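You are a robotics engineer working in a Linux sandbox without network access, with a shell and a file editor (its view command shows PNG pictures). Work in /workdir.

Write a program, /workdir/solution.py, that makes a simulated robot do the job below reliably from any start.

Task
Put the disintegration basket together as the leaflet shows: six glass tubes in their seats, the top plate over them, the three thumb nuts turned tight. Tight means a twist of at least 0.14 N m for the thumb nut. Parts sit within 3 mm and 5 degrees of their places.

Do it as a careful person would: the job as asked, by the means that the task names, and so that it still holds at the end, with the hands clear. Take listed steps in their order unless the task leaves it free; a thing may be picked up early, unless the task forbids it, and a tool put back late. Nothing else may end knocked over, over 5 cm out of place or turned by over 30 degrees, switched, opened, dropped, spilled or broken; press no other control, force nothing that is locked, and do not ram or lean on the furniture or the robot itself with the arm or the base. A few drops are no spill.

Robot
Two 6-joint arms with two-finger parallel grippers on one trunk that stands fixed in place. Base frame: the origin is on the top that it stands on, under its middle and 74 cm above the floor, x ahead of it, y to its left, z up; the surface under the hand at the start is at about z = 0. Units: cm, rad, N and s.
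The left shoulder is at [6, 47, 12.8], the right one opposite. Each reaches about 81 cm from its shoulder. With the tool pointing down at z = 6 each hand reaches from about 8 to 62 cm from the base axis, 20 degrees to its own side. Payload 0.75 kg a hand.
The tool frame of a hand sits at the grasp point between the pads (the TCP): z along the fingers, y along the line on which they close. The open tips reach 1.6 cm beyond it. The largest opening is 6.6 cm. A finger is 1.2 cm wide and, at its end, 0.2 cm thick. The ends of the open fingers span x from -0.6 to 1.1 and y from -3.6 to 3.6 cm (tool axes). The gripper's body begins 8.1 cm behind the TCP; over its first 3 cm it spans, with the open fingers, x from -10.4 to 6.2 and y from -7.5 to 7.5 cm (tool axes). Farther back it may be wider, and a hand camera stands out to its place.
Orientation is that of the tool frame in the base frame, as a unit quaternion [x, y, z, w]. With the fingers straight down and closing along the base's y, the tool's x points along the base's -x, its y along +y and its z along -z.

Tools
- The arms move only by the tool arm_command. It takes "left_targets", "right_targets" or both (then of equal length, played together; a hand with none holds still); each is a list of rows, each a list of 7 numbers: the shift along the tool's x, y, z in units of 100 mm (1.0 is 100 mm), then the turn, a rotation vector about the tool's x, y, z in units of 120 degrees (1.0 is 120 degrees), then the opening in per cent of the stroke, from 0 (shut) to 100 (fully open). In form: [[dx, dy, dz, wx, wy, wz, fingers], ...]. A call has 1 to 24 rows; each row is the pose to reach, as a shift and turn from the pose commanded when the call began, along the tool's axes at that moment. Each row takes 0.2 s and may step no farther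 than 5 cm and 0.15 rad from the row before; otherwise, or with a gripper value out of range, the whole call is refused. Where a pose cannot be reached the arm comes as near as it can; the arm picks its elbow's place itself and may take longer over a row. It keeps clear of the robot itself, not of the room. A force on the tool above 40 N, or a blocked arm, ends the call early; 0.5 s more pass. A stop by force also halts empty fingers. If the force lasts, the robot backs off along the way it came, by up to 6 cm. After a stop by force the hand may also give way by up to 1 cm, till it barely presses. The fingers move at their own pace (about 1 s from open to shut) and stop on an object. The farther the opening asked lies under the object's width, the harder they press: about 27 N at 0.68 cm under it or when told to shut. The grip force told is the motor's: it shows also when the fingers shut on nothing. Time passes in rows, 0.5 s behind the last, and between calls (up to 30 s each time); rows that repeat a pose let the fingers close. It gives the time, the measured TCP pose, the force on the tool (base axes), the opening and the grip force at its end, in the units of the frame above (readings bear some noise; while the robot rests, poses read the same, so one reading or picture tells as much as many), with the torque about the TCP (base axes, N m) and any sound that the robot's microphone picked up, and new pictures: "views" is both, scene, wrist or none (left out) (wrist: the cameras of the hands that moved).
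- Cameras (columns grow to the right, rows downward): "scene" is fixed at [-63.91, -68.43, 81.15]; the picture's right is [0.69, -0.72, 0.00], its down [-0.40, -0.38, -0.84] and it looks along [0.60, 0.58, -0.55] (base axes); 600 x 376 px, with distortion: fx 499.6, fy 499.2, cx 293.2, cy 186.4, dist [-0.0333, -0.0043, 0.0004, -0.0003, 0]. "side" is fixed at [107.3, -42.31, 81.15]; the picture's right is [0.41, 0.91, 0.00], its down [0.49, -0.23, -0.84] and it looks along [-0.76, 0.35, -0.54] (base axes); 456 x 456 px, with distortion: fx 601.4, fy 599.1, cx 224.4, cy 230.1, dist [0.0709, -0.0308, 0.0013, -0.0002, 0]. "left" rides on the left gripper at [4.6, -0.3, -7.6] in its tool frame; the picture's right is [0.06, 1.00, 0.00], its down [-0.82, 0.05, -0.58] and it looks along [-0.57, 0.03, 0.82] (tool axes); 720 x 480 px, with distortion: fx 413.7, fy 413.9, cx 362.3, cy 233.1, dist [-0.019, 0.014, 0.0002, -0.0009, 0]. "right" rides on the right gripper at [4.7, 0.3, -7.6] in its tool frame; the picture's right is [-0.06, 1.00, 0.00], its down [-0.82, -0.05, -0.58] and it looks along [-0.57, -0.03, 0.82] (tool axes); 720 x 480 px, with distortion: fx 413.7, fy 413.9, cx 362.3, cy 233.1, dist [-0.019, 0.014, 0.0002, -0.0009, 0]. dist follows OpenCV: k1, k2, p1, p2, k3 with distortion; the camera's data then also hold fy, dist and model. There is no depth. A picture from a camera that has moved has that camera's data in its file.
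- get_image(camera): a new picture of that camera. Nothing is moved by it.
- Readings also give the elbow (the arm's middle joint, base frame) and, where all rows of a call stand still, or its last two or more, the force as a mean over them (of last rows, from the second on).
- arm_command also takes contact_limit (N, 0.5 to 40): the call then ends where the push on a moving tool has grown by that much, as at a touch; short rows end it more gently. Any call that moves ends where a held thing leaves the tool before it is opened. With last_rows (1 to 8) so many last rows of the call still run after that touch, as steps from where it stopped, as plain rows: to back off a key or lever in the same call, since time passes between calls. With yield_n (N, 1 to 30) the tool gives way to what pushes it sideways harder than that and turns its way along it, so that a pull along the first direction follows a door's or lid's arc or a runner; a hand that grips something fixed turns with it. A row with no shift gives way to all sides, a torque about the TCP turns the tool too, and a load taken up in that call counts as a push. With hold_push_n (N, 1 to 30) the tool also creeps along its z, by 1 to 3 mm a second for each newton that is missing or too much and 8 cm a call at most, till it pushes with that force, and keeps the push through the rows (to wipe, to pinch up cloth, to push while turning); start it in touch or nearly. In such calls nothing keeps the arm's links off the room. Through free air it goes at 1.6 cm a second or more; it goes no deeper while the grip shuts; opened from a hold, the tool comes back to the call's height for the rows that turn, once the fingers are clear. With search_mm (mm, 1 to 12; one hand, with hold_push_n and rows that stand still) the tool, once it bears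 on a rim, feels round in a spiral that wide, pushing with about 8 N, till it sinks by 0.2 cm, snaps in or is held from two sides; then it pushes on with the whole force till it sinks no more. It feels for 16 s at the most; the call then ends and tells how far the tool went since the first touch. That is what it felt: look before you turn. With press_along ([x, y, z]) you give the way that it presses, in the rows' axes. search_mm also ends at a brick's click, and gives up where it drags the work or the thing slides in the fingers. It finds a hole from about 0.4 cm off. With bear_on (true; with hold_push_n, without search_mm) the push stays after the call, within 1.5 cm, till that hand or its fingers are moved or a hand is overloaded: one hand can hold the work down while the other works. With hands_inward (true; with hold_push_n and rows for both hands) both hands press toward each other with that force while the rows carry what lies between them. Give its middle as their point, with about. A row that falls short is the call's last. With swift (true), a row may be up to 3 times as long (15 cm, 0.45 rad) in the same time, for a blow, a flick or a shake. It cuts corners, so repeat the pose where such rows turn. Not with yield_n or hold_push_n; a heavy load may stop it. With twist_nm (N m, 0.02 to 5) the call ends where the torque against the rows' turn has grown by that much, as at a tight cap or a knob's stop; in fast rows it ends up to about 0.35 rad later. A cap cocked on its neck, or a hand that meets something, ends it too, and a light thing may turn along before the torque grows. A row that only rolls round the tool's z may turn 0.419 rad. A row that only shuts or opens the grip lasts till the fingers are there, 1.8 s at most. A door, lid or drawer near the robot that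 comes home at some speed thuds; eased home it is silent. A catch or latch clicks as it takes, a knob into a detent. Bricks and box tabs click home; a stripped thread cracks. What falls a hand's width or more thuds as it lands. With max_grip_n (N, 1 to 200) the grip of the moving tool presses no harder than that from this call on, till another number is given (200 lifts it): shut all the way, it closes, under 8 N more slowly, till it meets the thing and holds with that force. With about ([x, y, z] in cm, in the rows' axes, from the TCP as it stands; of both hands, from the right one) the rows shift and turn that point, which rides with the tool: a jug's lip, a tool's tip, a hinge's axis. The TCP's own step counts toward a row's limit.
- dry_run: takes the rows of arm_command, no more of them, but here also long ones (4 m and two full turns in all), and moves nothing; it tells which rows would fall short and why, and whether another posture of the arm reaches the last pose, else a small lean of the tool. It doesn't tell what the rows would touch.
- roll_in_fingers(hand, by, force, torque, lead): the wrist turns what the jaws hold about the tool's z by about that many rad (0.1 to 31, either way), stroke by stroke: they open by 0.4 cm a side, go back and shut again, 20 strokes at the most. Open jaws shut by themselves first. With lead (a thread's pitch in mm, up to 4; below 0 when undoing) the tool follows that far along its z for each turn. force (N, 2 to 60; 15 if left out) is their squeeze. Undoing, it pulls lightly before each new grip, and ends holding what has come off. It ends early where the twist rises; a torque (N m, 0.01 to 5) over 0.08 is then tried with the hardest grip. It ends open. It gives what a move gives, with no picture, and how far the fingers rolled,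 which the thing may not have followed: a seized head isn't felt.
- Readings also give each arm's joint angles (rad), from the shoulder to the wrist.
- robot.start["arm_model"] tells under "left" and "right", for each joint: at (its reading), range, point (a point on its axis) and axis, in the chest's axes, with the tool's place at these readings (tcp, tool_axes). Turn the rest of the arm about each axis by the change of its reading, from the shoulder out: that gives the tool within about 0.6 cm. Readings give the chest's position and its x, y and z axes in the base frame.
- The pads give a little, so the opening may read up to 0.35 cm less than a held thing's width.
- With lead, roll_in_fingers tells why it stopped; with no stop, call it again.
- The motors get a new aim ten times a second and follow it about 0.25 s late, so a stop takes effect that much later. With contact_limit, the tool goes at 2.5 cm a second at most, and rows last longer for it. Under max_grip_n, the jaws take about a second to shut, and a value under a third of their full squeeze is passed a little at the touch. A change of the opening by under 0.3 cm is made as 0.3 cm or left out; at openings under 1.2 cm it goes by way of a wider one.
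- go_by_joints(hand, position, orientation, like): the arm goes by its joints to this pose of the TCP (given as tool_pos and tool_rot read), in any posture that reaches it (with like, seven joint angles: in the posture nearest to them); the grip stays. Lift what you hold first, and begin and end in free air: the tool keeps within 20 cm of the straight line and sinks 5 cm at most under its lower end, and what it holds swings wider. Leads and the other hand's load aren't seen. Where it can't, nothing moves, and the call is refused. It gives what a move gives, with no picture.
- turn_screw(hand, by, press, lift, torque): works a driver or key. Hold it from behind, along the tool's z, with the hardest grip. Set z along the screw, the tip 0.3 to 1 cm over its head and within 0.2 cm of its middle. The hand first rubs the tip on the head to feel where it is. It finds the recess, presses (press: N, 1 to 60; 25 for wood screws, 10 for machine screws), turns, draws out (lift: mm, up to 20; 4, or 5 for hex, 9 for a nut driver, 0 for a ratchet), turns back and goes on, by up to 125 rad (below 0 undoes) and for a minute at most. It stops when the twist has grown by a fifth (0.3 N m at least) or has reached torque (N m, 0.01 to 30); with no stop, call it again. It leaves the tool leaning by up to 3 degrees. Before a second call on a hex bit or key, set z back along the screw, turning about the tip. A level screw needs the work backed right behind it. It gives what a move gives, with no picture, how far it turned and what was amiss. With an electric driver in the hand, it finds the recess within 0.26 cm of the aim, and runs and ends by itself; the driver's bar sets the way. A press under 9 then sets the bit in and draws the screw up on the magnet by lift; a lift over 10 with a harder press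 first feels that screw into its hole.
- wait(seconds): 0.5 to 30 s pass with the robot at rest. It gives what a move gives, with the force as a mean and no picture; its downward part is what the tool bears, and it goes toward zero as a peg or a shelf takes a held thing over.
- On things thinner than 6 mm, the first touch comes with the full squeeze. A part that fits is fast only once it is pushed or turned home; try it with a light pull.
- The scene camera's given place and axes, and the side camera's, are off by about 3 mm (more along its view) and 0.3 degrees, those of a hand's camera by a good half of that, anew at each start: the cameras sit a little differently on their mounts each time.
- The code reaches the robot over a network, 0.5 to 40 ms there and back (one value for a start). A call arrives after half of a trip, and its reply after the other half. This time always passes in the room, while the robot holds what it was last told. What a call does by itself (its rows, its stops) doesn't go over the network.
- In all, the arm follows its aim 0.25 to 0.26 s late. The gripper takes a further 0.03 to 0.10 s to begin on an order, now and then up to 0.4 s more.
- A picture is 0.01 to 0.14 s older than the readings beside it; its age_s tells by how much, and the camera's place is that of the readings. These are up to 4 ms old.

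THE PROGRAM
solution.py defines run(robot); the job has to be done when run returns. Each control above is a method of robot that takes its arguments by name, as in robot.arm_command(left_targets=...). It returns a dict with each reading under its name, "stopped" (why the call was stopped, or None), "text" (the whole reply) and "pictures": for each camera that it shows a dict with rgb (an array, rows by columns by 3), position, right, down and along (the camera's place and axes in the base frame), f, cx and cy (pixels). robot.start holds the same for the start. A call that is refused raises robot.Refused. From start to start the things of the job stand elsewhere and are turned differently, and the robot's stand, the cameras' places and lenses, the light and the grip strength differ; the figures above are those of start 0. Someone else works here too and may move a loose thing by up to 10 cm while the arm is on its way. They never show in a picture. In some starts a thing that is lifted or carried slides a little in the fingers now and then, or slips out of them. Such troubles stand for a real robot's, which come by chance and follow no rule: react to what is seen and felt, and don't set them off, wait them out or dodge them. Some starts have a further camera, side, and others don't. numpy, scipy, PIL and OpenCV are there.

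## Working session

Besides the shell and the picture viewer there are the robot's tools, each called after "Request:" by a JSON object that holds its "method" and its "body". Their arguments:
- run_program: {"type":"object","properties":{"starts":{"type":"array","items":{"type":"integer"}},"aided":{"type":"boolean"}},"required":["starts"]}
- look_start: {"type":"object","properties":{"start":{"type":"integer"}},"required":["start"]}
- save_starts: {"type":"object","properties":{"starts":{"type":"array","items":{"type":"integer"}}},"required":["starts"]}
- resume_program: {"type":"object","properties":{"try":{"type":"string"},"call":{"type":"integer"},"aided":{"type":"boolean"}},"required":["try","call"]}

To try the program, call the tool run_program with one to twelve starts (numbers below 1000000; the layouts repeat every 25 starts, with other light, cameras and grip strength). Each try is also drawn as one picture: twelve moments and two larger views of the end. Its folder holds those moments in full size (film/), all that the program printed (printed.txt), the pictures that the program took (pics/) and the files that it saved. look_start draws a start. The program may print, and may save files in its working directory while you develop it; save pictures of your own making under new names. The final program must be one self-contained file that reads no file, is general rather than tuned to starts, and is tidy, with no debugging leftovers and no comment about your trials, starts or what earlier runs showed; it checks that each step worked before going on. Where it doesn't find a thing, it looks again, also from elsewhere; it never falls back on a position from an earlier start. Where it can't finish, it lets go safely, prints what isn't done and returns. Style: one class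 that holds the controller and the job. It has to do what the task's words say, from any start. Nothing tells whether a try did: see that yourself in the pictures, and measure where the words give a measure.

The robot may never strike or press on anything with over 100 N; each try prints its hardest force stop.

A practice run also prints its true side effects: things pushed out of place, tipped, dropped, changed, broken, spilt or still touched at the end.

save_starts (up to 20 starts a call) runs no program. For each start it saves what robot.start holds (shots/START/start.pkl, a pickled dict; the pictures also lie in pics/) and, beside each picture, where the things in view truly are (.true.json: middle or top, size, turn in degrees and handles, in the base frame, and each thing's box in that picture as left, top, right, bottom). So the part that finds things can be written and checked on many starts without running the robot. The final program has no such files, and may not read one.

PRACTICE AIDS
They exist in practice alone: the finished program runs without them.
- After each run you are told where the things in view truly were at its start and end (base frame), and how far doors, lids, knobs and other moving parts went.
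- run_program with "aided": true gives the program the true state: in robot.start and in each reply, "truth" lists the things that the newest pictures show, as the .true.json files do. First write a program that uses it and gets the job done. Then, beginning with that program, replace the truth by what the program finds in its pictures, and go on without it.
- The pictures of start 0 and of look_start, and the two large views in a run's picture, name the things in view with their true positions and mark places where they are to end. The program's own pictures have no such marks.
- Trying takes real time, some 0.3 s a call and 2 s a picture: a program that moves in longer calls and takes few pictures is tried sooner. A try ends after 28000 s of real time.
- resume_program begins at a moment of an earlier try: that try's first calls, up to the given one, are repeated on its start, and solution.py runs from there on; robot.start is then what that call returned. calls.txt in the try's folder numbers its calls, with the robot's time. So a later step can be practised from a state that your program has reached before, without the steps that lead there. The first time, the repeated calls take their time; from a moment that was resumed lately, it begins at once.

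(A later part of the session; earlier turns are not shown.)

```bash
cd /workdir; cat bak/src_ctx13a/p8_job.py
```

```text
    # ----------------------------------------------------------------------------- the steps

    def reach_excess(self, spot):
        """How far the spot lies outside the zone in which both arms work with ease."""
        return max(13.5 - spot[0], *(norm((spot - self.shoulder(hand))[:2]) - 50 for hand in HANDS))

    def centre_basket(self):
        """Bring the basket to where both arms reach all of it."""
        basket = self.basket
        here, solids, goals = basket.pose[:3, 3], self.things(basket), []
        spots = [np.array([x, y, here[2]]) for x in np.arange(15, 25) for y in np.arange(-4, 4.1, 0.5)]
        for spot in sorted(spots, key=lambda p: max(self.reach_excess(p), 0) + 0.1 * norm(p - here) + 0.15 * abs(p[0] - 18)):
            way = [shifted(basket.pose, share * (spot - here)) for share in np.linspace(0, 1, 9)]
            rooms = [distances(apply(T, PART_SKIN['basket']), solids).min() for T in way]
            if rooms[-1] > 1.2 and min(rooms) >= min(rooms[0] - 0.1, 0.6):
                goals.append(way[-1])
        self.shift_basket(goals[:8])

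    def insert_tube(self, tube, grip):
        """Take a standing tube to a free seat."""
        hand, basket = grip.hand, self.basket
        self.park(other_hand(hand))
        self.take(tube, grip)
        closing = heading(tube.held[1, :3])
        places = [Record(seat=k, offset=flat_pose(*polar(a, SEAT_RING, SEAT_FLOOR), a - closing + half + aside),
                         cost=-0.3 * norm((seat_pose(basket, k)[:3, 3] - self.shoulder(hand))[:2]))
                  for k, a in enumerate(SEAT_ANGLES) if k not in basket.filled
                  for half in (0, np.pi) for aside in (0, 0.1, -0.1, 0.2, -0.2)]
        place = self.mate(hand, places, 9.4, FRAME_TOP - SEAT_FLOOR, 0)
        self.forget(tube)
        basket.filled.add(place.seat)
        view = self.look(hand)
        self.relocate(basket, view)
        seen = {seat: tube_in_seat(view, basket, seat) for seat in basket.filled}
        if not seen[place.seat] or False in seen.values():
            raise Trouble('a tube does not stand in its seat')

    def stand_tube(self, tube):
        """Look closely at a lying tube and stand it on the table."""
        middle = apply(tube.pose, TUBE_L / 2 * Z)
        hand = self.nearer_hand(middle)
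        self.park(other_hand(hand))
        side = np.sign(self.shoulder(hand)[1])
        views = [view for swing, pitch in ((0, 0.1), (0.6, -0.45)) if (view := self.observe(hand, middle, 20, swing * side, pitch))]
        if views:
            way = polar(heading(tube.pose[:3, 2]))
            level = axis_pose(self.surface(middle) + TUBE_R * Z - TUBE_L / 2 * way, way)
            fit = max((fit_lying_tube(views, T) for T in (tube.pose, level)), key=lambda fit: fit.score)
            if fit.score < 0.5:
                raise Trouble('the tube is not where it was')
            tube.pose = fit.pose
        self.turn_upright(hand, tube)
        if abs(tube.pose[2, 2]) > 0.9:
            tube.pose = pose(None, self.surface(apply(tube.pose, TUBE_L / 2 * Z)))

    def standing_grips(self, tube):
        return self.grips_from_above(self.nearer_hand(tube.pose[:3, 3]), tube.pose @ pose(None, TUBE_L * Z), 1.5, (3.9, 3.3))

    def next_tube(self):
        tubes = self.loose('tube')
        lying = [tube for tube in tubes if tube.pose[2, 2] < 0.9]
        on_frame = [tube for tube in lying if distances(tube_axis(tube.pose), part_solids(self.basket)).min() < TUBE_R + 0.3]
        standing = [(grip, tube) for tube in tubes if tube.pose[2, 2] >= 0.9 for grip in self.standing_grips(tube)[:1]]
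        if on_frame:
            self.stand_tube(on_frame[0])
        elif self.reach_excess(self.basket.pose[:3, 3]) > 1.5:
            self.centre_basket()
        elif standing:
            grip, tube = min(standing, key=lambda pair: pair[0].cost)
            self.insert_tube(tube, grip)
        elif lying:
            self.stand_tube(lying[self.random.integers(len(lying))])
        else:
            raise Trouble('a tube was not found')

    def put_plate_on(self):
        if not self.loose('plate'):
            raise Trouble('the top plate was not found')
        plate = self.loose('plate')[0]
        hand = self.nearer_hand(plate.pose[:3, 3])
        self.park(other_hand(hand))
        grips = self.grips_from_above(hand, plate.pose @ pose(None, STEM_TOP * Z), 2.2, [3.2])
        self.take(plate, self.best(grips))
        self.mate(hand, [Record(offset=flat_pose(0, 0, SHOULDER, a), cost=0) for a in POST_ANGLES - np.pi / 2], 2.3, POST_TOP - SHOULDER, 0)
        self.forget(plate)
        self.basket.capped = True
        self.relocate(self.basket, self.look(hand))

    def next_nut(self):
        """Look closely at a nut; put it on a stud if it is upright, or else give it a quarter turn."""
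        if not self.loose('nut'):
            if not self.doubtful:
                raise Trouble('a nut was not found')
            self.parts.append(self.doubtful.pop(0))
        nut = max(self.loose('nut'), key=lambda nut: nut.merit)
        spot = self.surface(apply(nut.pose, 0.8 * Z))
        hand = self.nearer_hand(spot)
        self.park(other_hand(hand))
        side, views, fit = -np.sign(self.shoulder(hand)[1]), [], None
        for swing, pitch in ((0, 0), (1.3, 0), (-0.6, -0.4)):
            if view := self.observe(hand, spot + 0.6 * Z, 16, swing * side, pitch, 0.35):
                views.append(view)
                fit = fit_nut(views, spot, nut.expected)
                if fit and fit.pose[2, 2] > 0.9 and fit.score > 0.88:
                    break
        if fit is None:
            self.blanks.append(spot)
            return self.forget(nut)
        sunk = spot[2] - apply(fit.pose, PART_SKIN['nut'])[:, 2].min()
        nut.pose, nut.merit = shifted(fit.pose, max(sunk, 0) * Z), 9
        if nut.pose[2, 2] > 0.9:
            return self.put_nut_on(hand, nut)
        self.turn_upright(hand, nut)
        nut.expected = nut.pose[:3, 2]

    def put_nut_on(self, hand, nut):
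        basket = self.basket
        grips = self.grips_from_above(hand, nut.pose @ pose(None, NUT_H * Z), 0.9, (3.4, 2.8), 0.2)
        self.take(nut, self.best(grips))
        facing = heading(-nut.held[0, :3])
        place = self.mate(hand, [
            Record(stud=k, offset=flat_pose(*polar(a, POST_RING, TUBE_TOP), a + np.pi + aside - facing), cost=abs(aside))
            for k, a in enumerate(POST_ANGLES) if k not in basket.nuts for aside in (0, 0.5, -0.5)], 1.7, POST_TOP - TUBE_TOP, 0.45)
        self.forget(nut)
        basket.nuts.add(place.stud)
        view = self.look(hand)
        self.relocate(basket, view)
        if not nut_on_stud(view, basket, place.stud):
            raise Trouble('a nut does not sit on its stud')

    def fork_plan(self, stud, place):
        """The roomiest way to work on this nut with the basket standing at place, or None.

        One hand turns the nut. The basket would spin along, so the other hand makes a fork round a second stud.
        """
        basket, plans = Record(pose=place), []
        nut = stud_pose(basket, stud)[:3, 3]
        solids = [TABLE] + self.things(self.basket)
        for hand in HANDS:
            helper, arm = other_hand(hand), self.arms[hand]
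            rolls = [self.solve(hand, over_nut(basket, stud, roll)) for roll in np.linspace(-SWING, SWING, 5)]
            above = self.solve(hand, shifted(over_nut(basket, stud), 3.5 * Z))
            if any(q is None for q in rolls + [above]) or abs(rolls[0][5] - rolls[-1][5]) > np.pi:
                continue
            waiting = arm_solids(arm.chain, rolls[-1] + arm.offsets, NUT_OPENING)
            for second, tilt, aside in itertools.product({0, 1, 2} - {stud}, (1.12, 1.0), np.linspace(-0.36, 0.36, 7)):
                post = stud_pose(basket, second)[:3, 3]
                way = heading(nut - post) + aside
                fork = pose(downward(way, -tilt), post + polar(way, 0.4, 0.95)) @ pose(None, (-PAD_X, 0, -1.15))
                path = [self.solve(helper, fork @ pose(None, -back * Z)) for back in (0, 2.2, 4.4)]
                if any(q is None for q in path) or (room := self.room(helper, path, hand_points(3.4), solids + waiting)) < 0.3:
                    continue
                forking = arm_solids(self.arms[helper].chain, path[0] + self.arms[helper].offsets, 2.2)
                room = min(room, self.room(hand, rolls, hand_points(NUT_OPENING), solids + forking), 10 * min(q[4] - 0.35 for q in path))
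                plans.append(Record(hand=hand, above=above, place=place, second=second, fork=fork, path=path, room=room,
                                    merit=min(room, 2.0) - abs(aside)))
        return max((plan for plan in plans if plan.room > 0), key=lambda plan: plan.merit, default=None)

    def see_nut(self, hand, stud):
        """Measure the nut under the fingers, and the basket's turn about it; gives the nut's height over the plate."""
        fit = fit_nut_on_basket(self.look(hand), self.basket, stud)
        if fit.merit < 1.68:
            raise Trouble('a nut is not seen on its stud')
        self.basket.pose = fit.basket
        return (fit.pose - stud_pose(self.basket, stud))[2, 3]

    def turn_for_fork(self, stud):
        """Turn the basket to the middle of a range in which both hands have room for this nut."""
        basket, yaws = self.basket, np.radians(np.arange(-180, 180, 10))
        plans = [self.fork_plan(stud, basket.pose @ flat_pose(0, 0, 0, yaw)) for yaw in yaws]
        if not any(plans) or self.reach_excess(basket.pose[:3, 3]) > 2.5:
            return self.centre_basket()
        merits = np.array([plan.merit if plan else -2 for plan in plans])
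        merits = 2 * merits + np.roll(merits, 1) + np.roll(merits, -1) - 0.6 * np.abs(yaws)
        self.shift_basket([plans[k].place for k in np.argsort(-merits) if plans[k]])

    def see_stud(self, helper, stud):
        """Where the helping hand's own camera finds a stud from beside the plate, or None."""
        basket, view = self.basket, self.look(helper)
        way, span = polar(heading(view.tool[:3, 2])), np.arange(-1.2, 1.21, 0.08)
        shifts = np.array(list(itertools.product(span[::2], span, span[2:-2]))) @ (way, np.cross(Z, way), Z)
        fit = locate(view, [basket.pose], lambda eye: flank_edges(eye, basket), shifts, (0.02, 0.02, 0.05, 0.5, 0.5, 0.5))
        return stud_pose(fit, stud)[:3, 3] if fit.score > 0.72 else None

    def make_fork(self, stud, plan):
        """Put the helping fingers round the second stud, higher if they push the basket along; gives their pose."""
        basket, helper, fork = self.basket, other_hand(plan.hand), plan.fork
        planned = stud_pose(Record(pose=plan.place), plan.second)[:3, 3]
        for _ in range(3):
            before = stud_pose(basket, plan.second)
            for back in (2.8, 0, 0):
                if (seen := self.see_stud(helper, plan.second)) is not None:
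                    fork = shifted(plan.fork, seen - planned)
                self.settle(helper, fork @ pose(None, -back * Z), 0.2, (0, 0, TIP))
            self.see_nut(plan.hand, stud)
            pushed = (stud_pose(basket, plan.second) - before)[:3, 3]
            if norm(pushed) < 0.45:
                self.grip(helper, 2 * (NUT_R if plan.second in basket.nuts else STUD_R) + 0.25)
                return fork
            fork = shifted(fork, pushed + 0.25 * Z)
        raise Trouble('the helping fingers do not get round the stud')

    def tighten(self, stud):
        """Screw a nut down and twist it tight, while the other hand keeps the basket from spinning."""
        basket = self.basket
        for room in (1.3, 0.8, 0.3):
            plan = self.fork_plan(stud, basket.pose)
            if plan and plan.room > room:
                break
            self.turn_for_fork(stud)
        else:
            raise Trouble('there is no room for both hands')
        hand, helper = plan.hand, other_hand(plan.hand)
        self.park(helper)
        self.travel(hand, plan.above, NUT_OPENING)
        for lift in (1.8, 0):
            self.see_nut(hand, stud)
            self.settle(hand, shifted(over_nut(basket, stud), lift * Z), 0.12, (0, 0, TIP), 0.12)
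        self.travel(helper, plan.path[-1], 3.4)
        self.screw(hand, stud, plan.second, self.make_fork(stud, plan))
        basket.tight.add(stud)
        for arm in (helper, hand):
            self.let_go(arm, 1.0, 4.5)
            self.park(arm)
        self.find_basket()

    def stroke(self, hand, angle, twist):
        """Grip the nut, turn it and let it go; gives 'stopped' if the twist grew by so much, or else 'slipped', 'hard' or 'easy'."""
        arm = self.arms[hand]
        try:
            self.roll(hand, angle, 0, 0.27, 2, twist_nm=twist)
            felt = 'slipped' if abs(arm.opening - GRIPPED['nut']) > 0.25 else 'hard' if arm.twist > 0.125 else 'easy'
            unwound = min(1.2 * arm.twist, 0.25) * (felt == 'hard')
            if unwound:
                self.roll(hand, -unwound, 0)
        except Trouble as stop:
            self.grip(hand, NUT_OPENING)
            if 'torque' not in str(stop) and 'left the tool' not in str(stop):
                raise
            return 'stopped' if 'torque' in str(stop) else 'slipped'
        self.roll(hand, unwound - angle, NUT_OPENING)
        return felt

    def screw(self, hand, stud, second, fork):
        """Turn the nut until it is down and has stopped the hand by its twist, twice if the fingers keep their hold.

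        The fingers draw the basket along, so they keep their place till the nut has to be in the middle of the pads.
        The last strokes are short, and lie where the fork's push on the nut goes squarely into a pad.
        """
        basket, arm = self.basket, self.arms[hand]
        height, hard, stops = self.see_nut(hand, stud), 0, 0
        first, way = Record(pose=basket.pose), polar(heading(fork[:3, 2]))
        square = wrap(POST_ANGLES[stud] - POST_ANGLES[second]) / 4
        for _ in range(30):
            drift = (stud_pose(basket, second) - stud_pose(first, second))[:3, 3]
            if stops == 2 or hard > 10 or abs(drift @ way) > 2.5 or abs(np.cross(drift, way)[2]) > 1.3:
                break
            self.steady(other_hand(hand), shifted(fork, drift @ way * way))
            firm = hard or height < 0.16
            start = over_nut(first, stud, min(square + 0.65, SWING) if firm else SWING)
            nut = apply(inv(start), stud_pose(basket, stud)[:3, 3])[:2]
            on_pads = np.clip(nut, (0.15 if hard else -0.25, -0.25), (0.4, 0.25))
            self.settle(hand, start @ flat_pose(*(nut - on_pads), 0), 0.12, (0, 0, TIP), 0.12)
            self.send(hand, [self.resting_aim(hand, arm.q)])
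            for _ in range(3):
                felt = self.stroke(hand, 0.9 if firm else 2 * SWING, np.clip(0.23 - 0.015 * hard, 0.17, 0.2))
                if felt != 'easy':
                    break
            if stops and felt == 'slipped':
                break
            height = self.see_nut(hand, stud)
            hard, stops = hard + (felt != 'easy'), stops + (felt == 'stopped' and height < 0.25)
        if not stops:
            raise Trouble('a nut does not come tight')

    def next_step(self):
        basket = self.basket
        if len(basket.filled) < 6:
            self.next_tube()
        elif not basket.capped:
            self.put_plate_on()
        elif basket.nuts - basket.tight:
            self.tighten(min(basket.nuts - basket.tight))
        elif len(basket.nuts) < 3:
            self.next_nut()

    def recover(self):
        """Put down what the hands hold, and take them out of the way."""
        for hand, arm in self.arms.items():
            if arm.load and abs(arm.opening - arm.load.width) < 0.25:
                with suppress(Trouble):
                    self.move(hand, shifted(self.tool(hand), 1.5 * Z))
                with suppress(Trouble):
                    self.set_down(hand)
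            if arm.load and abs(arm.opening - arm.load.width) < 0.25:
                height = apply(self.tool(hand) @ arm.load.held, PART_SKIN[arm.load.kind])[:, 2].min()
                with suppress(Trouble):
                    self.move(hand, shifted(self.tool(hand), -height * Z), 0.5, contact_limit=10)
            with suppress(Trouble):
                if arm.load or self.room(hand, [arm.q], self.skin(hand), self.obstacles(hand)) < 0.5:
                    self.let_go(hand)
        for hand in HANDS:
            with suppress(Trouble):
                self.park(hand)

    def left_to_do(self):
        """How many of each kind of step are still open."""
        basket = self.basket or Record(filled=(), capped=False, nuts=(), tight=())
        return {'tubes to seat': 6 - len(basket.filled), 'top plate to put on': 1 - basket.capped,
                'nuts to put on': 3 - len(basket.nuts), 'nuts to tighten': 3 - len(basket.tight)}

    def assemble(self):
        """Work step by step, and look over the table anew after each setback."""
        fewest, surveyed = sum(self.left_to_do().values()), False
        for _ in range(80):
            try:
                if self.basket is None:
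                    self.calibrate()
                if not surveyed:
                    self.survey()
                    surveyed = True
                self.next_step()
            except (Trouble, ValueError) as trouble:
                print('Looking again:', trouble)
                self.setbacks, surveyed = self.setbacks + 1, False
                self.recover()
            if (still := sum(self.left_to_do().values())) < fewest:
                fewest, self.setbacks = still, 0
            if (surveyed and not still) or self.setbacks > 9:
                break
        undone = [f'{count} {what}' for what, count in self.left_to_do().items() if count]
        print('Not done: ' + ', '.join(undone) if undone else 'The basket is put together.')


def run(robot):
    BasketJob(robot).assemble()
```

```bash
cd /workdir; cat src/p5_control.py
```

```text
# ------------------------------------------------------------------------------------ the job

CLEAR_Z = 9.3
UNEXPLORED = [block(pose(), (-12, -44, 0), (38, 44, 10))]
SURVEY = ((20, 3, 0), (26, 13, 0), (29, 25, 0), (27, 38, 0), (18, 24, 1.4), (15, 33, 0), (2, 32, 0), (0, 21, 0), (12, 14, 0))
SLACK = {'tube': (0.02, 0.02, 0.001, 0.3, 0.3, 0.1), 'nut': (0.01, 0.01, 0.001, 0.3, 0.3, 0.03),
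         'plate': (0.05, 0.05, 0.2, 1, 1, 0.3), 'basket': (0.003, 0.003, 0.2, 1, 1, 0.2)}


def other_hand(hand):
    return HANDS[1 - HANDS.index(hand)]


class Trouble(Exception):
    """A step did not work and has to be tried afresh."""


class BasketJob:
    """The controller of both arms, and the job."""

    def __init__(self, robot):
        self.robot = robot
        start = robot.start
        self.arms = {}
        for hand in HANDS:
            chain = make_chain(start['arm_model'][hand], np.array(start['chest position']))
            seen = make_view(start['pictures'][hand] if hand in start['pictures']
                             else robot.get_image(camera=hand)['pictures'][hand])
            self.arms[hand] = Record(
                chain=chain, q=chain.at.copy(), bias=np.zeros(6), fingers=STROKE, load=None, in_step=False, barred=[],
                given_mount=inv(chain.tool) @ seen.pose, offsets=np.zeros(6), mount_error=np.zeros(6), tip_seen=None)
        self.note(start)
        for arm in self.arms.values():
            arm.aim = arm.q - SAG * gravity_load(arm.chain, arm.q)
        self.random = np.random.default_rng(0)
        self.basket, self.surveys, self.setbacks = None, 0, 0
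        self.parts, self.boards, self.doubtful, self.blanks = [], [], [], []
        self.leaflet = leaflet_solids(flat_pose(30, 0, 0), 64)
        self.unexplored = UNEXPLORED

    # ------------------------------------------------------------------------------ the arms

    def note(self, reply):
        """Take the readings of a reply."""
        for hand, arm in self.arms.items():
            q = np.array(reply[hand + '_joint angles'])[JOINTS]
            T, axes, points = forward(arm.chain, q)
            J = jacobian(T, axes, points)[3:]
            arm.q = q + J.T @ np.linalg.solve(J @ J.T + 100 * np.eye(3), reply[hand + '_tool_pos'] - T[:3, 3])
            arm.opening = reply[hand + '_opening']
            arm.force = np.array(reply[hand + '_contact_force'])
            arm.twist = -T[:3, 2] @ reply[hand + '_ft_torque']
        return reply

    def tool(self, hand, q=None):
        """The calibrated pose of the tool."""
        arm = self.arms[hand]
        return forward(arm.chain, (arm.q if q is None else q) + arm.offsets)[0]

    def mount(self, hand):
        """The calibrated pose of the hand's camera in the tool frame."""
        arm = self.arms[hand]
        return arm.given_mount @ nudge(arm.mount_error)

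    def shoulder(self, hand):
        return self.arms[hand].chain.points[1]

    def outward(self, hand, point):
        """The heading from the arm's shoulder to the point."""
        return heading(np.asarray(point)[:2] - self.shoulder(hand)[:2])

    def nearer_hand(self, point):
        return min(HANDS, key=lambda hand: norm((point - self.shoulder(hand))[:2]))

    def solve(self, hand, T, seed=None, spare=0.1):
        """Joint readings at which the tool has the pose T, with spare angle to limits and stretched joints, or None."""
        arm = self.arms[hand]
        q = posture(arm.chain, T) if seed is None else inverse(arm.chain, T, seed + arm.offsets)
        if q is None:
            return None
        q = q - arm.offsets
        if seed is None and any(np.abs(q - barred).max() < 0.3 for barred in arm.barred):
            return None
        low = np.maximum(arm.chain.limits[:, 0], (-9, -9, 0.2, -2.3, 0.2, -9))
        high = np.minimum(arm.chain.limits[:, 1], (9, 9, 9, 2.3, 9, 9))
        return q if (q > low + spare).all() and (q < high - spare).all() else None

    def line(self, hand, goal, step=1.0, start=None):
        """Joint readings along the straight way to goal, or None where the arm cannot follow it."""
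        q = self.arms[hand].q if start is None else start
        begin = self.tool(hand, q)
        way = difference(goal, begin)
        count = int(max(norm(way[3:]) / step, norm(way[:3]) / 0.1)) + 1
        path = []
        for k in range(1, count + 1):
            ahead = self.solve(hand, blend(begin, goal, k / count), q, 0.0)
            if ahead is None or np.abs(ahead - q).max() > 0.6:
                return None
            path.append(q := ahead)
        return path

    def sweep(self, hand, start, goal, step=3.0):
        """Joint readings along the straight way in joint space."""
        coarse = [self.tool(hand, start + s * (goal - start)) for s in np.linspace(0, 1, 7)]
        ways = np.array([difference(b, a) for a, b in zip(coarse, coarse[1:])])
        count = int(6 * max(norm(ways[:, 3:], axis=1).max() / step, norm(ways[:, :3], axis=1).max() / 0.125)) + 1
        return [start + (goal - start) * k / count for k in range(1, count + 1)]

    def resting_aim(self, hand, q):
        """The motors' aim that holds the arm at q with no friction at work."""
        arm = self.arms[hand]
        return q + arm.bias - SAG * gravity_load(arm.chain, q)

    def follow(self, hand, path, learn=True, **options):
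        """Drive through a list of joint readings, leading each joint by its sag and friction."""
        arm = self.arms[hand]
        aims, q, aim = [], arm.q, arm.aim
        sense = np.zeros(6)
        for ahead in path:
            moving = np.abs(ahead - q) > 0.0007
            sense = np.where(moving, np.sign(ahead - q), sense)
            aim = np.where(sense != 0, self.resting_aim(hand, ahead) + sense * DEAD_BAND, aim)
            aims.append(aim)
            q = np.where(moving, ahead, q)
        self.send(hand, aims + [aim], **options)
        if learn:
            arm.bias = np.clip(arm.bias + np.where(sense != 0, 0.6 * np.clip(path[-1] - arm.q, -0.03, 0.03), 0), -0.05, 0.05)

    def send(self, hand, aims, **options):
        """Send motor aims as rows of arm_command."""
        arm = self.arms[hand]
        begin = last = forward(arm.chain, arm.aim)[0]
        steps = []
        for aim in aims:
            goal = forward(arm.chain, aim)[0]
            way = difference(goal, last)
            count = int(max(norm(way[3:]) / 4.8, norm(way[:3]) / 0.145)) + 1
            steps += [blend(last, goal, k / count) for k in range(1, count + 1)]
            last = goal
        arm.aim = aims[-1]
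        for first in range(0, len(steps), 24):
            moves = [inv(begin) @ T for T in steps[first:first + 24]]
            self.command(hand, [(M, arm.fingers) for M in moves], **options)
            begin = begin @ moves[-1]

    def command(self, hand, moves, **options):
        """One call of arm_command; each move is a pose in the tool frame and an opening."""
        arm = self.arms[hand]
        rows = [[*map(float, np.r_[M[:3, 3] / 10, turn_vector(M[:3, :3]) / np.radians(120), 100 * width / STROKE])]
                for M, width in moves]
        try:
            reply = self.note(self.robot.arm_command(**{hand + '_targets': rows}, **options))
        except self.robot.Refused as refusal:
            reply = {'stopped': str(refusal), 'text': ''}
        if short := 'out of reach' in reply['text']:
            arm.barred.append(arm.q)
        if short or reply['stopped']:
            for halted in self.arms.values():
                halted.aim, halted.in_step = halted.q.copy(), False
            raise Trouble(reply['stopped'] or 'the arm does not get there')

    def jump(self, hand, q):
        """Go by joints to these readings; this also makes the motors' aim known exactly."""
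        arm = self.arms[hand]
        aim = q - SAG * gravity_load(arm.chain, q) + np.sign(q - arm.q) * DEAD_BAND
        T = forward(arm.chain, aim)[0]
        try:
            reply = self.note(self.robot.go_by_joints(
                hand=hand, position=T[:3, 3].tolist(), orientation=Rotation.from_matrix(T[:3, :3]).as_quat().tolist(),
                like=np.insert(aim, 2, 0.0).tolist()))
        except self.robot.Refused:
            return
        arm.in_step = not reply['stopped']
        arm.aim, arm.bias = aim if arm.in_step else arm.q.copy(), np.zeros(6)

    def move(self, hand, goal, step=1.0, **options):
        """Move the tool straight to a pose."""
        path = self.line(hand, goal, step)
        if path is None:
            raise Trouble('a pose is out of reach')
        self.follow(hand, path, **options)

    def settle(self, hand, goal, within=0.05, point=(0, 0, 0), height=0.15, tries=7):
        """Move to a pose and correct until the given point of the tool lies close to its place."""
        for _ in range(tries):
            now = self.tool(hand)
            miss = apply(goal, point) - apply(now, point)
            if norm(miss[:2]) < within and abs(miss[2]) < height and norm(difference(goal, now)[:3]) < 0.015:
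                return
            self.move(hand, goal)
            within *= 1.1
        if norm(apply(goal, point) - apply(self.tool(hand), point)) > 0.7:
            raise Trouble('the hand does not get to its place')

    def steady(self, hand, goal):
        """Work against the slow creep of an arm that is to stay at a pose."""
        arm = self.arms[hand]
        q = self.solve(hand, goal, arm.q, 0.0)
        if q is not None and norm(difference(goal, self.tool(hand))[3:]) > 0.12:
            self.send(hand, [arm.aim + 0.7 * (q - arm.q)])

    def joint_steps(self, hand, goal, point):
        """The steps of waist, shoulder, wrist and roll that bring a point of the tool, and its heading, to those of goal.

        Also gives how far the step of each joint takes the point.
        """
        arm = self.arms[hand]
        T, axes, points = forward(arm.chain, arm.q + arm.offsets)
        J = jacobian(T @ pose(None, point), axes, points)[2:] * (1, 1, 0, 0, 1, 1)
        steps = np.linalg.lstsq(J, difference(goal @ pose(None, point), T @ pose(None, point))[2:])[0]
        return steps, (J[1:] * steps).T

    def stir(self, hand, point):
        """Take a point of the tool round a small circle, keeping up its push."""
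        aim, T = self.arms[hand].aim, self.tool(hand)
        circle = [polar(angle, 0.35 * min(1, angle / 4)) for angle in 0.8 * np.arange(1, 15)]
        self.send(hand, [aim + self.joint_steps(hand, shifted(T, off), point)[0] for off in circle] + [aim] * 2)

    def sink(self, hand, goal, point, depth):
        """Lower a point of the tool through its place in goal and on by depth; gives how far below that place it got.

        The point is lined up first. Then the shoulder alone moves, since each joint that moves adds scatter.
        A part that comes down on a rim is stirred till it drops in.
        """
        arm = self.arms[hand]
        eased, stirs = False, 0
        for attempt in range(8):
            steps, ways = self.joint_steps(hand, goal, point)
            if norm(ways[0] + ways[4]) > 0.04 + 0.02 * eased + 0.008 * attempt or abs(steps[5] - steps[0]) > 0.008:
                self.follow(hand, [arm.q + steps * (1, 0, 0, 0, 1, 1)])
                eased = False
            elif eased:
                break
            else:
                self.send(hand, [np.where(SHOULDER_JOINT, arm.aim, self.resting_aim(hand, arm.q))] * 2)
                eased = True
        level, angle = apply(goal, point)[2], arm.q[1] + steps[1]
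        for down in np.arange(0.3, depth + 0.5, 0.25):
            lower = np.where(SHOULDER_JOINT, angle - down * steps[1] / ways[1, 2], arm.q)
            self.send(hand, [np.where(SHOULDER_JOINT, self.resting_aim(hand, lower) + DEAD_BAND, arm.aim)] * 2)
            sunk = level - apply(self.tool(hand), point)[2]
            while sunk < min(down - 0.45, 0.43) and (stirs := stirs + 1) <= 3:
                self.stir(hand, point)
                sunk = level - apply(self.tool(hand), point)[2]
            if sunk > depth - 0.1 or down - sunk > 0.45:
                break
        return sunk

    def grip(self, hand, width, **options):
        """Set the fingers to a width, with the arm at ease so that it does not creep; gives the opening reached."""
        arm = self.arms[hand]
        self.send(hand, [self.resting_aim(hand, arm.q)])
        arm.fingers = float(np.clip(width, 0, STROKE))
        self.command(hand, [(np.eye(4), arm.fingers)] * 3, **options)
        return arm.opening

    def roll(self, hand, angle, width, pace=0.41, rest=0, **options):
        """Set the fingers to a width, then turn the tool about its own z by the last joint alone."""
        arm = self.arms[hand]
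        turns = np.linspace(0, angle, int(np.ceil(abs(angle) / pace)) + 1)
        seed = arm.aim + np.eye(6)[5] * angle * (arm.chain.axes[5] @ arm.chain.tool[:3, 2])
        arm.aim = inverse(arm.chain, forward(arm.chain, arm.aim)[0] @ flat_pose(0, 0, 0, angle), seed)
        arm.fingers = width
        self.command(hand, [(flat_pose(0, 0, 0, part), width) for part in [*turns] + [angle] * rest], **options)

    # ------------------------------------------------------------------------- keeping clear

    def fixtures(self, margin=1.0):
        """What stands on the table other than the parts, with the margin that the robot keeps round the arms' bases."""
        bases = [flat_pose(*self.shoulder(hand)[:2], 0) for hand in HANDS]
        sizes = ((11 + margin, 0, 5), (10 + margin, 0, 9), (7.5, 0, 16))
        backs = [block(base, (-8.2, -8.2, 0), (-4, 8.2, 13.3)) for base in bases]
        return MAST + self.leaflet + backs + [cylinder(base, *size) for base in bases for size in sizes]

    def things(self, skip=None):
        """The solids of all that stands on the table, but for the part skip and what the hands hold."""
        left_out = [skip] + [arm.load for arm in self.arms.values()]
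        parts = [part for part in self.parts if not any(part is other for other in left_out)]
        return self.fixtures() + self.boards + [solid for part in parts for solid in part_solids(part)]

    def obstacles(self, hand, skip=None):
        """The solids that this hand has to keep clear of."""
        other = self.arms[other_hand(hand)]
        return [TABLE] + self.unexplored + self.things(skip) + arm_solids(other.chain, other.q + other.offsets, other.opening)

    def skin(self, hand, opening=None):
        """The points of the hand and of its load, in tool axes, with the room that each needs."""
        arm = self.arms[hand]
        points = hand_points(max(arm.opening, arm.fingers) if opening is None else opening)
        if arm.load is None:
            return points
        carried = apply(arm.load.held, PART_SKIN[arm.load.kind])
        return np.vstack([points, np.c_[carried, np.full(len(carried), 0.4)]])

    def room(self, hand, postures, skin, solids):
        """The least spare room that hand and forearm have in these postures."""
        arm = self.arms[hand]
        points, needs = [], []
        for q in postures:
            T, _, joints = forward(arm.chain, q + arm.offsets)
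            points += [apply(T, skin[:, :3]), np.linspace(joints[2], joints[4], 8)]
            needs += [skin[:, 3], np.full(8, 5.0)]
        return (distances(np.vstack(points), solids) - np.concatenate(needs)).min()

    def route(self, hand, goal):
        """A clear way to the posture goal as a list of joint readings, or None.

        It leads over the tops of all parts where it can, since one may have been moved since it was seen.
        """
        start = self.arms[hand].q
        skin, solids = self.skin(hand), self.obstacles(hand)
        ends = [min(0.5, self.room(hand, [q], skin, solids) - 0.1) for q in (start, goal)]
        far = norm(difference(self.tool(hand, goal), self.tool(hand)) * (6, 6, 6, 1, 1, 0)) > 4
        first, last = (far * max(0, CLEAR_Z + 0.7 - apply(self.tool(hand, q), skin[:, :3])[:, 2].min()) for q in (start, goal))

        def raised(q, height):
            T = self.tool(hand, q)
            inward = polar(self.outward(hand, T[:3, 3]), -1.0)
            tries = (self.solve(hand, shifted(T, height * (Z + back * inward)), q) for back in (0, 0.4, 0.8))
            return next((found for found in tries if found is not None), None) if height else q

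        def exits(q):
            T = self.tool(hand, q)
            inward = polar(self.outward(hand, T[:3, 3]), -1.0)
            ways = itertools.product((-T[:3, 2], unit(Z + inward), unit(Z + 3 * inward), Z), (6, 11))
            return [found for way, length in ways if (found := self.solve(hand, shifted(T, length * way), q)) is not None]

        def clear(a, b):
            need = min([0.5] + ends[:1] * (a is start) + ends[1:] * (b is goal))
            return self.room(hand, self.sweep(hand, a, b, 1.5), skin, solids) >= need

        def detours():
            for more in (0, 3, 7, 12):
                yield [raised(start, first + more), raised(goal, last + more)]
            for height in (0, 4, 8):
                yield from ([raised(start, height)], [raised(goal, height)], [raised(start, height), raised(goal, height)])
            home = self.home(hand)
            yield from ([raised(start, a), home, raised(goal, b)] for a in (first + 2, 0) for b in (last + 2, 0))
            for a, b in itertools.product([q for q in exits(start) if clear(start, q)], [q for q in exits(goal) if clear(q, goal)][:3]):
                yield from ([a, b], [a, home, b])
            for aside in np.random.default_rng(self.setbacks).normal(0, (0.3, 0.2, 0.2, 0.4, 0.2, 0.8), (30, 6)):
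                middle = (start + goal + home) / 3 + aside
                yield [raised(start, 5), self.solve(hand, self.tool(hand, middle), middle), raised(goal, 5)]

        for vias in detours():
            stops = [start, *(via for via in vias if via is not start and via is not goal), goal]
            legs = list(zip(stops, stops[1:]))
            if all(via is not None for via in vias) and all(clear(a, b) for a, b in legs):
                return [q for a, b in legs for q in self.sweep(hand, a, b) + [b]][:-1]
        return None

    def travel(self, hand, goal, opening=None):
        """Go to a posture round all that is known to stand in the way."""
        arm = self.arms[hand]
        if opening is not None:
            arm.fingers = opening
        path = None if goal is None else self.route(hand, goal)
        if path is None:
            raise Trouble('there is no clear way for the arm')
        self.follow(hand, path)
        if not arm.in_step and self.room(hand, [goal], self.skin(hand), self.obstacles(hand)) > 1.0:
            self.jump(hand, goal)

    def home(self, hand):
        """The posture in which the arm waits, high over its own side."""
        shoulder = self.shoulder(hand)
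        way = -np.sign(shoulder[1]) * 0.75
        return self.solve(hand, pose(downward(way), (*(shoulder + polar(way, 19))[:2], 27)))

    def park(self, hand):
        if np.abs(self.arms[hand].q - self.home(hand)).max() > 0.15:
            self.travel(hand, self.home(hand))

    def effort(self, hand, q):
        """How far the posture is from the present one and from easy ones."""
        return (0.3 * norm(q - self.arms[hand].q) + 0.3 * abs(q[3]) + 0.15 * abs(q[5])
                + 3 * max(0.6 - q[2], 0) + 3 * max(0.7 - q[4], 0))
```

```bash
cd /workdir; cat dev/e40.py dev/e41.py dev/e42.py dev/e31.py; cat dev/gauge.txt; ls runs | tail
```

```text
"""gauge the nuts of a finished try: turn each on slowly, note the twist at which it moves"""
from trace_ import *
class Gauge(Job):
    def rel(s,stud):
        p=stud_pose(s.basket,stud)[:3,3]; T=s.robot.truth
        n=min((t for t in T if t['name']=='thumb nut'),key=lambda t:norm(t['centre']-p))
        f=[t for t in T if t['name']=='basket frame'] or [t for t in T if t['name']=='basket top plate']
        return n['yaw']-f[0]['yaw']
    def screw(s,hand,stud,second,fork):
        basket,arm=s.basket,s.arms[hand]
        square=wrap(POST_ANGLES[stud]-POST_ANGLES[second])/4
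        s.see_nut(hand,stud); s.steady(other_hand(hand),fork)
        s.settle(hand,over_nut(basket,stud,min(square+0.65,SWING))@flat_pose(-0.2,0,0,0),0.1,(0,0,TIP),0.12)
        s.send(hand,[s.resting_aim(hand,arm.q)])
        free=[]
        for _ in range(6): s.roll(hand,0.02,NUT_OPENING,rest=3); free.append(arm.twist)
        r0=s.rel(stud); s.command(hand,[(np.eye(4),0)]*3); arm.fingers=0; rows=[]
        try:
            for k in range(45):
                s.roll(hand,0.02,0,rest=3)
                adv=(r0-s.rel(stud)+180)%360-180; rows.append((round(float(arm.twist),2),int(adv)))
                if adv>=8 or arm.twist>0.36 or abs(arm.opening-GRIPPED['nut'])>0.25: break
            s.roll(hand,-min(1.2*arm.twist,0.25),0)
        except Trouble as t: rows.append(str(t)[:60])
        s.grip(hand,NUT_OPENING)
        print('nut',stud,hand,'free %.3f'%np.mean(free[1:]),' '.join(f'{r[0]:.2f}/{r[1]}' if type(r) is tuple else r for r in rows))
def run(robot):
    R=Proxy(robot); R.base=0; cal,x,y,yaw=open('/workdir/dev/gauge.txt').read().split()
    j,_=restore(Gauge,R,f'/workdir/dev/cal_{cal}.pkl'); j.until=None; j.troubles=0; j.most=3
    for a in j.arms.values(): a.q=a.q.copy()
    j.note(robot.wait(seconds=0.5))
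    for a in j.arms.values(): a.aim,a.in_step,a.bias,a.fingers=a.q-SAG*gravity_load(a.chain,a.q),False,np.zeros(6),STROKE
    b=j.basket; b.pose=flat_pose(float(x),float(y),0,np.radians(float(yaw))); b.filled=set(range(6)); b.capped=True; b.nuts={0,1,2}; b.tight={0,1,2}
    j.parts=[b]
    for h in HANDS: j.travel(h,j.home(h),STROKE)
    j.find_basket()
    for stud in range(3):
        for _ in range(3):
            try: j.tighten(stud); break
            except Trouble as t:
                print('trouble',t); j.setbacks+=1; j.recover(); j.find_basket()
"""run the tightening again on the nuts of a finished try, printing what each stroke gains"""
from e40 import *
import e40
class Again(Gauge):
    screw=BasketJob.screw
    def see_nut(s,hand,stud):
        s.stud=stud; return super().see_nut(hand,stud)
    def stroke(s,hand,angle,twist):
        r0=s.rel(s.stud); F=lambda:[t for t in s.robot.truth if t['name'] in('basket frame','basket top plate')][0]; f0=F()
        r=BasketJob.stroke(s,hand,angle,twist); f=F()
        x=[x for x in s.robot.recent if 'twist_nm' in x[0]][-1][1]
        print('nut',s.stud,hand[0],'ask %.2f'%twist,r,'gain %d'%((r0-s.rel(s.stud)+180)%360-180),'tw %.2f'%x[hand+'_ft_torque'][2],'open',x[hand+'_opening'],
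              'moved',(np.array(f['centre'])-f0['centre']).round(1),f['yaw']-f0['yaw'],'tilt',f['tilt'],(x['stopped'] or '')[11:16],'CRACK' if 'crack' in x['text'] else '')
        return r
e40.Gauge=Again
"""loosen and retighten each nut of a finished try; print the nut's angle after each stroke"""
from e40 import *
import e40
class Again(Gauge):
    def see_nut(s,hand,stud):
        s.stud=stud; return super().see_nut(hand,stud)
    def angle(s):
        r=s.rel(s.stud); s.total+=(s.last-r+180)%360-180; s.last=r; return s.total
    def screw(s,hand,stud,second,fork):
        s.stud=stud; s.last=s.rel(stud); s.total=0; basket=s.basket
        square=wrap(POST_ANGLES[stud]-POST_ANGLES[second])/4
        for cycle in range(3):
            for k in range(4):
                if s.angle()<-35: break
                s.see_nut(hand,stud)
                s.settle(hand,over_nut(basket,stud,max(square-0.45,-SWING))@flat_pose(-0.25,0,0,0),0.12,(0,0,TIP),0.12)
                s.send(hand,[s.resting_aim(hand,s.arms[hand].q)])
                try: s.roll(hand,-0.9,0,0.27,2); s.roll(hand,0.9,NUT_OPENING)
                except Trouble: s.grip(hand,NUT_OPENING)
            s.line_=['nut %d from %d:'%(stud,s.angle())]
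            try: BasketJob.screw(s,hand,stud,second,s.tool(other_hand(hand)))
            finally: print(*s.line_)
    def stroke(s,hand,angle,twist):
        r=BasketJob.stroke(s,hand,angle,twist)
        s.line_.append('%s%.2f:%d'%({'stopped':'S','slipped':'SLIP','hard':'h','easy':'e'}[r],twist,s.angle()))
        return r
e40.Gauge=Again
from trace_ import *
def run(robot): go(robot,most=7)
046_100 16.6 4.9 -5
046_start104
046_start108
046_start110
046_start114
046_start117
046_start122
046_start124
048_start100
049_start100
050_start100
```

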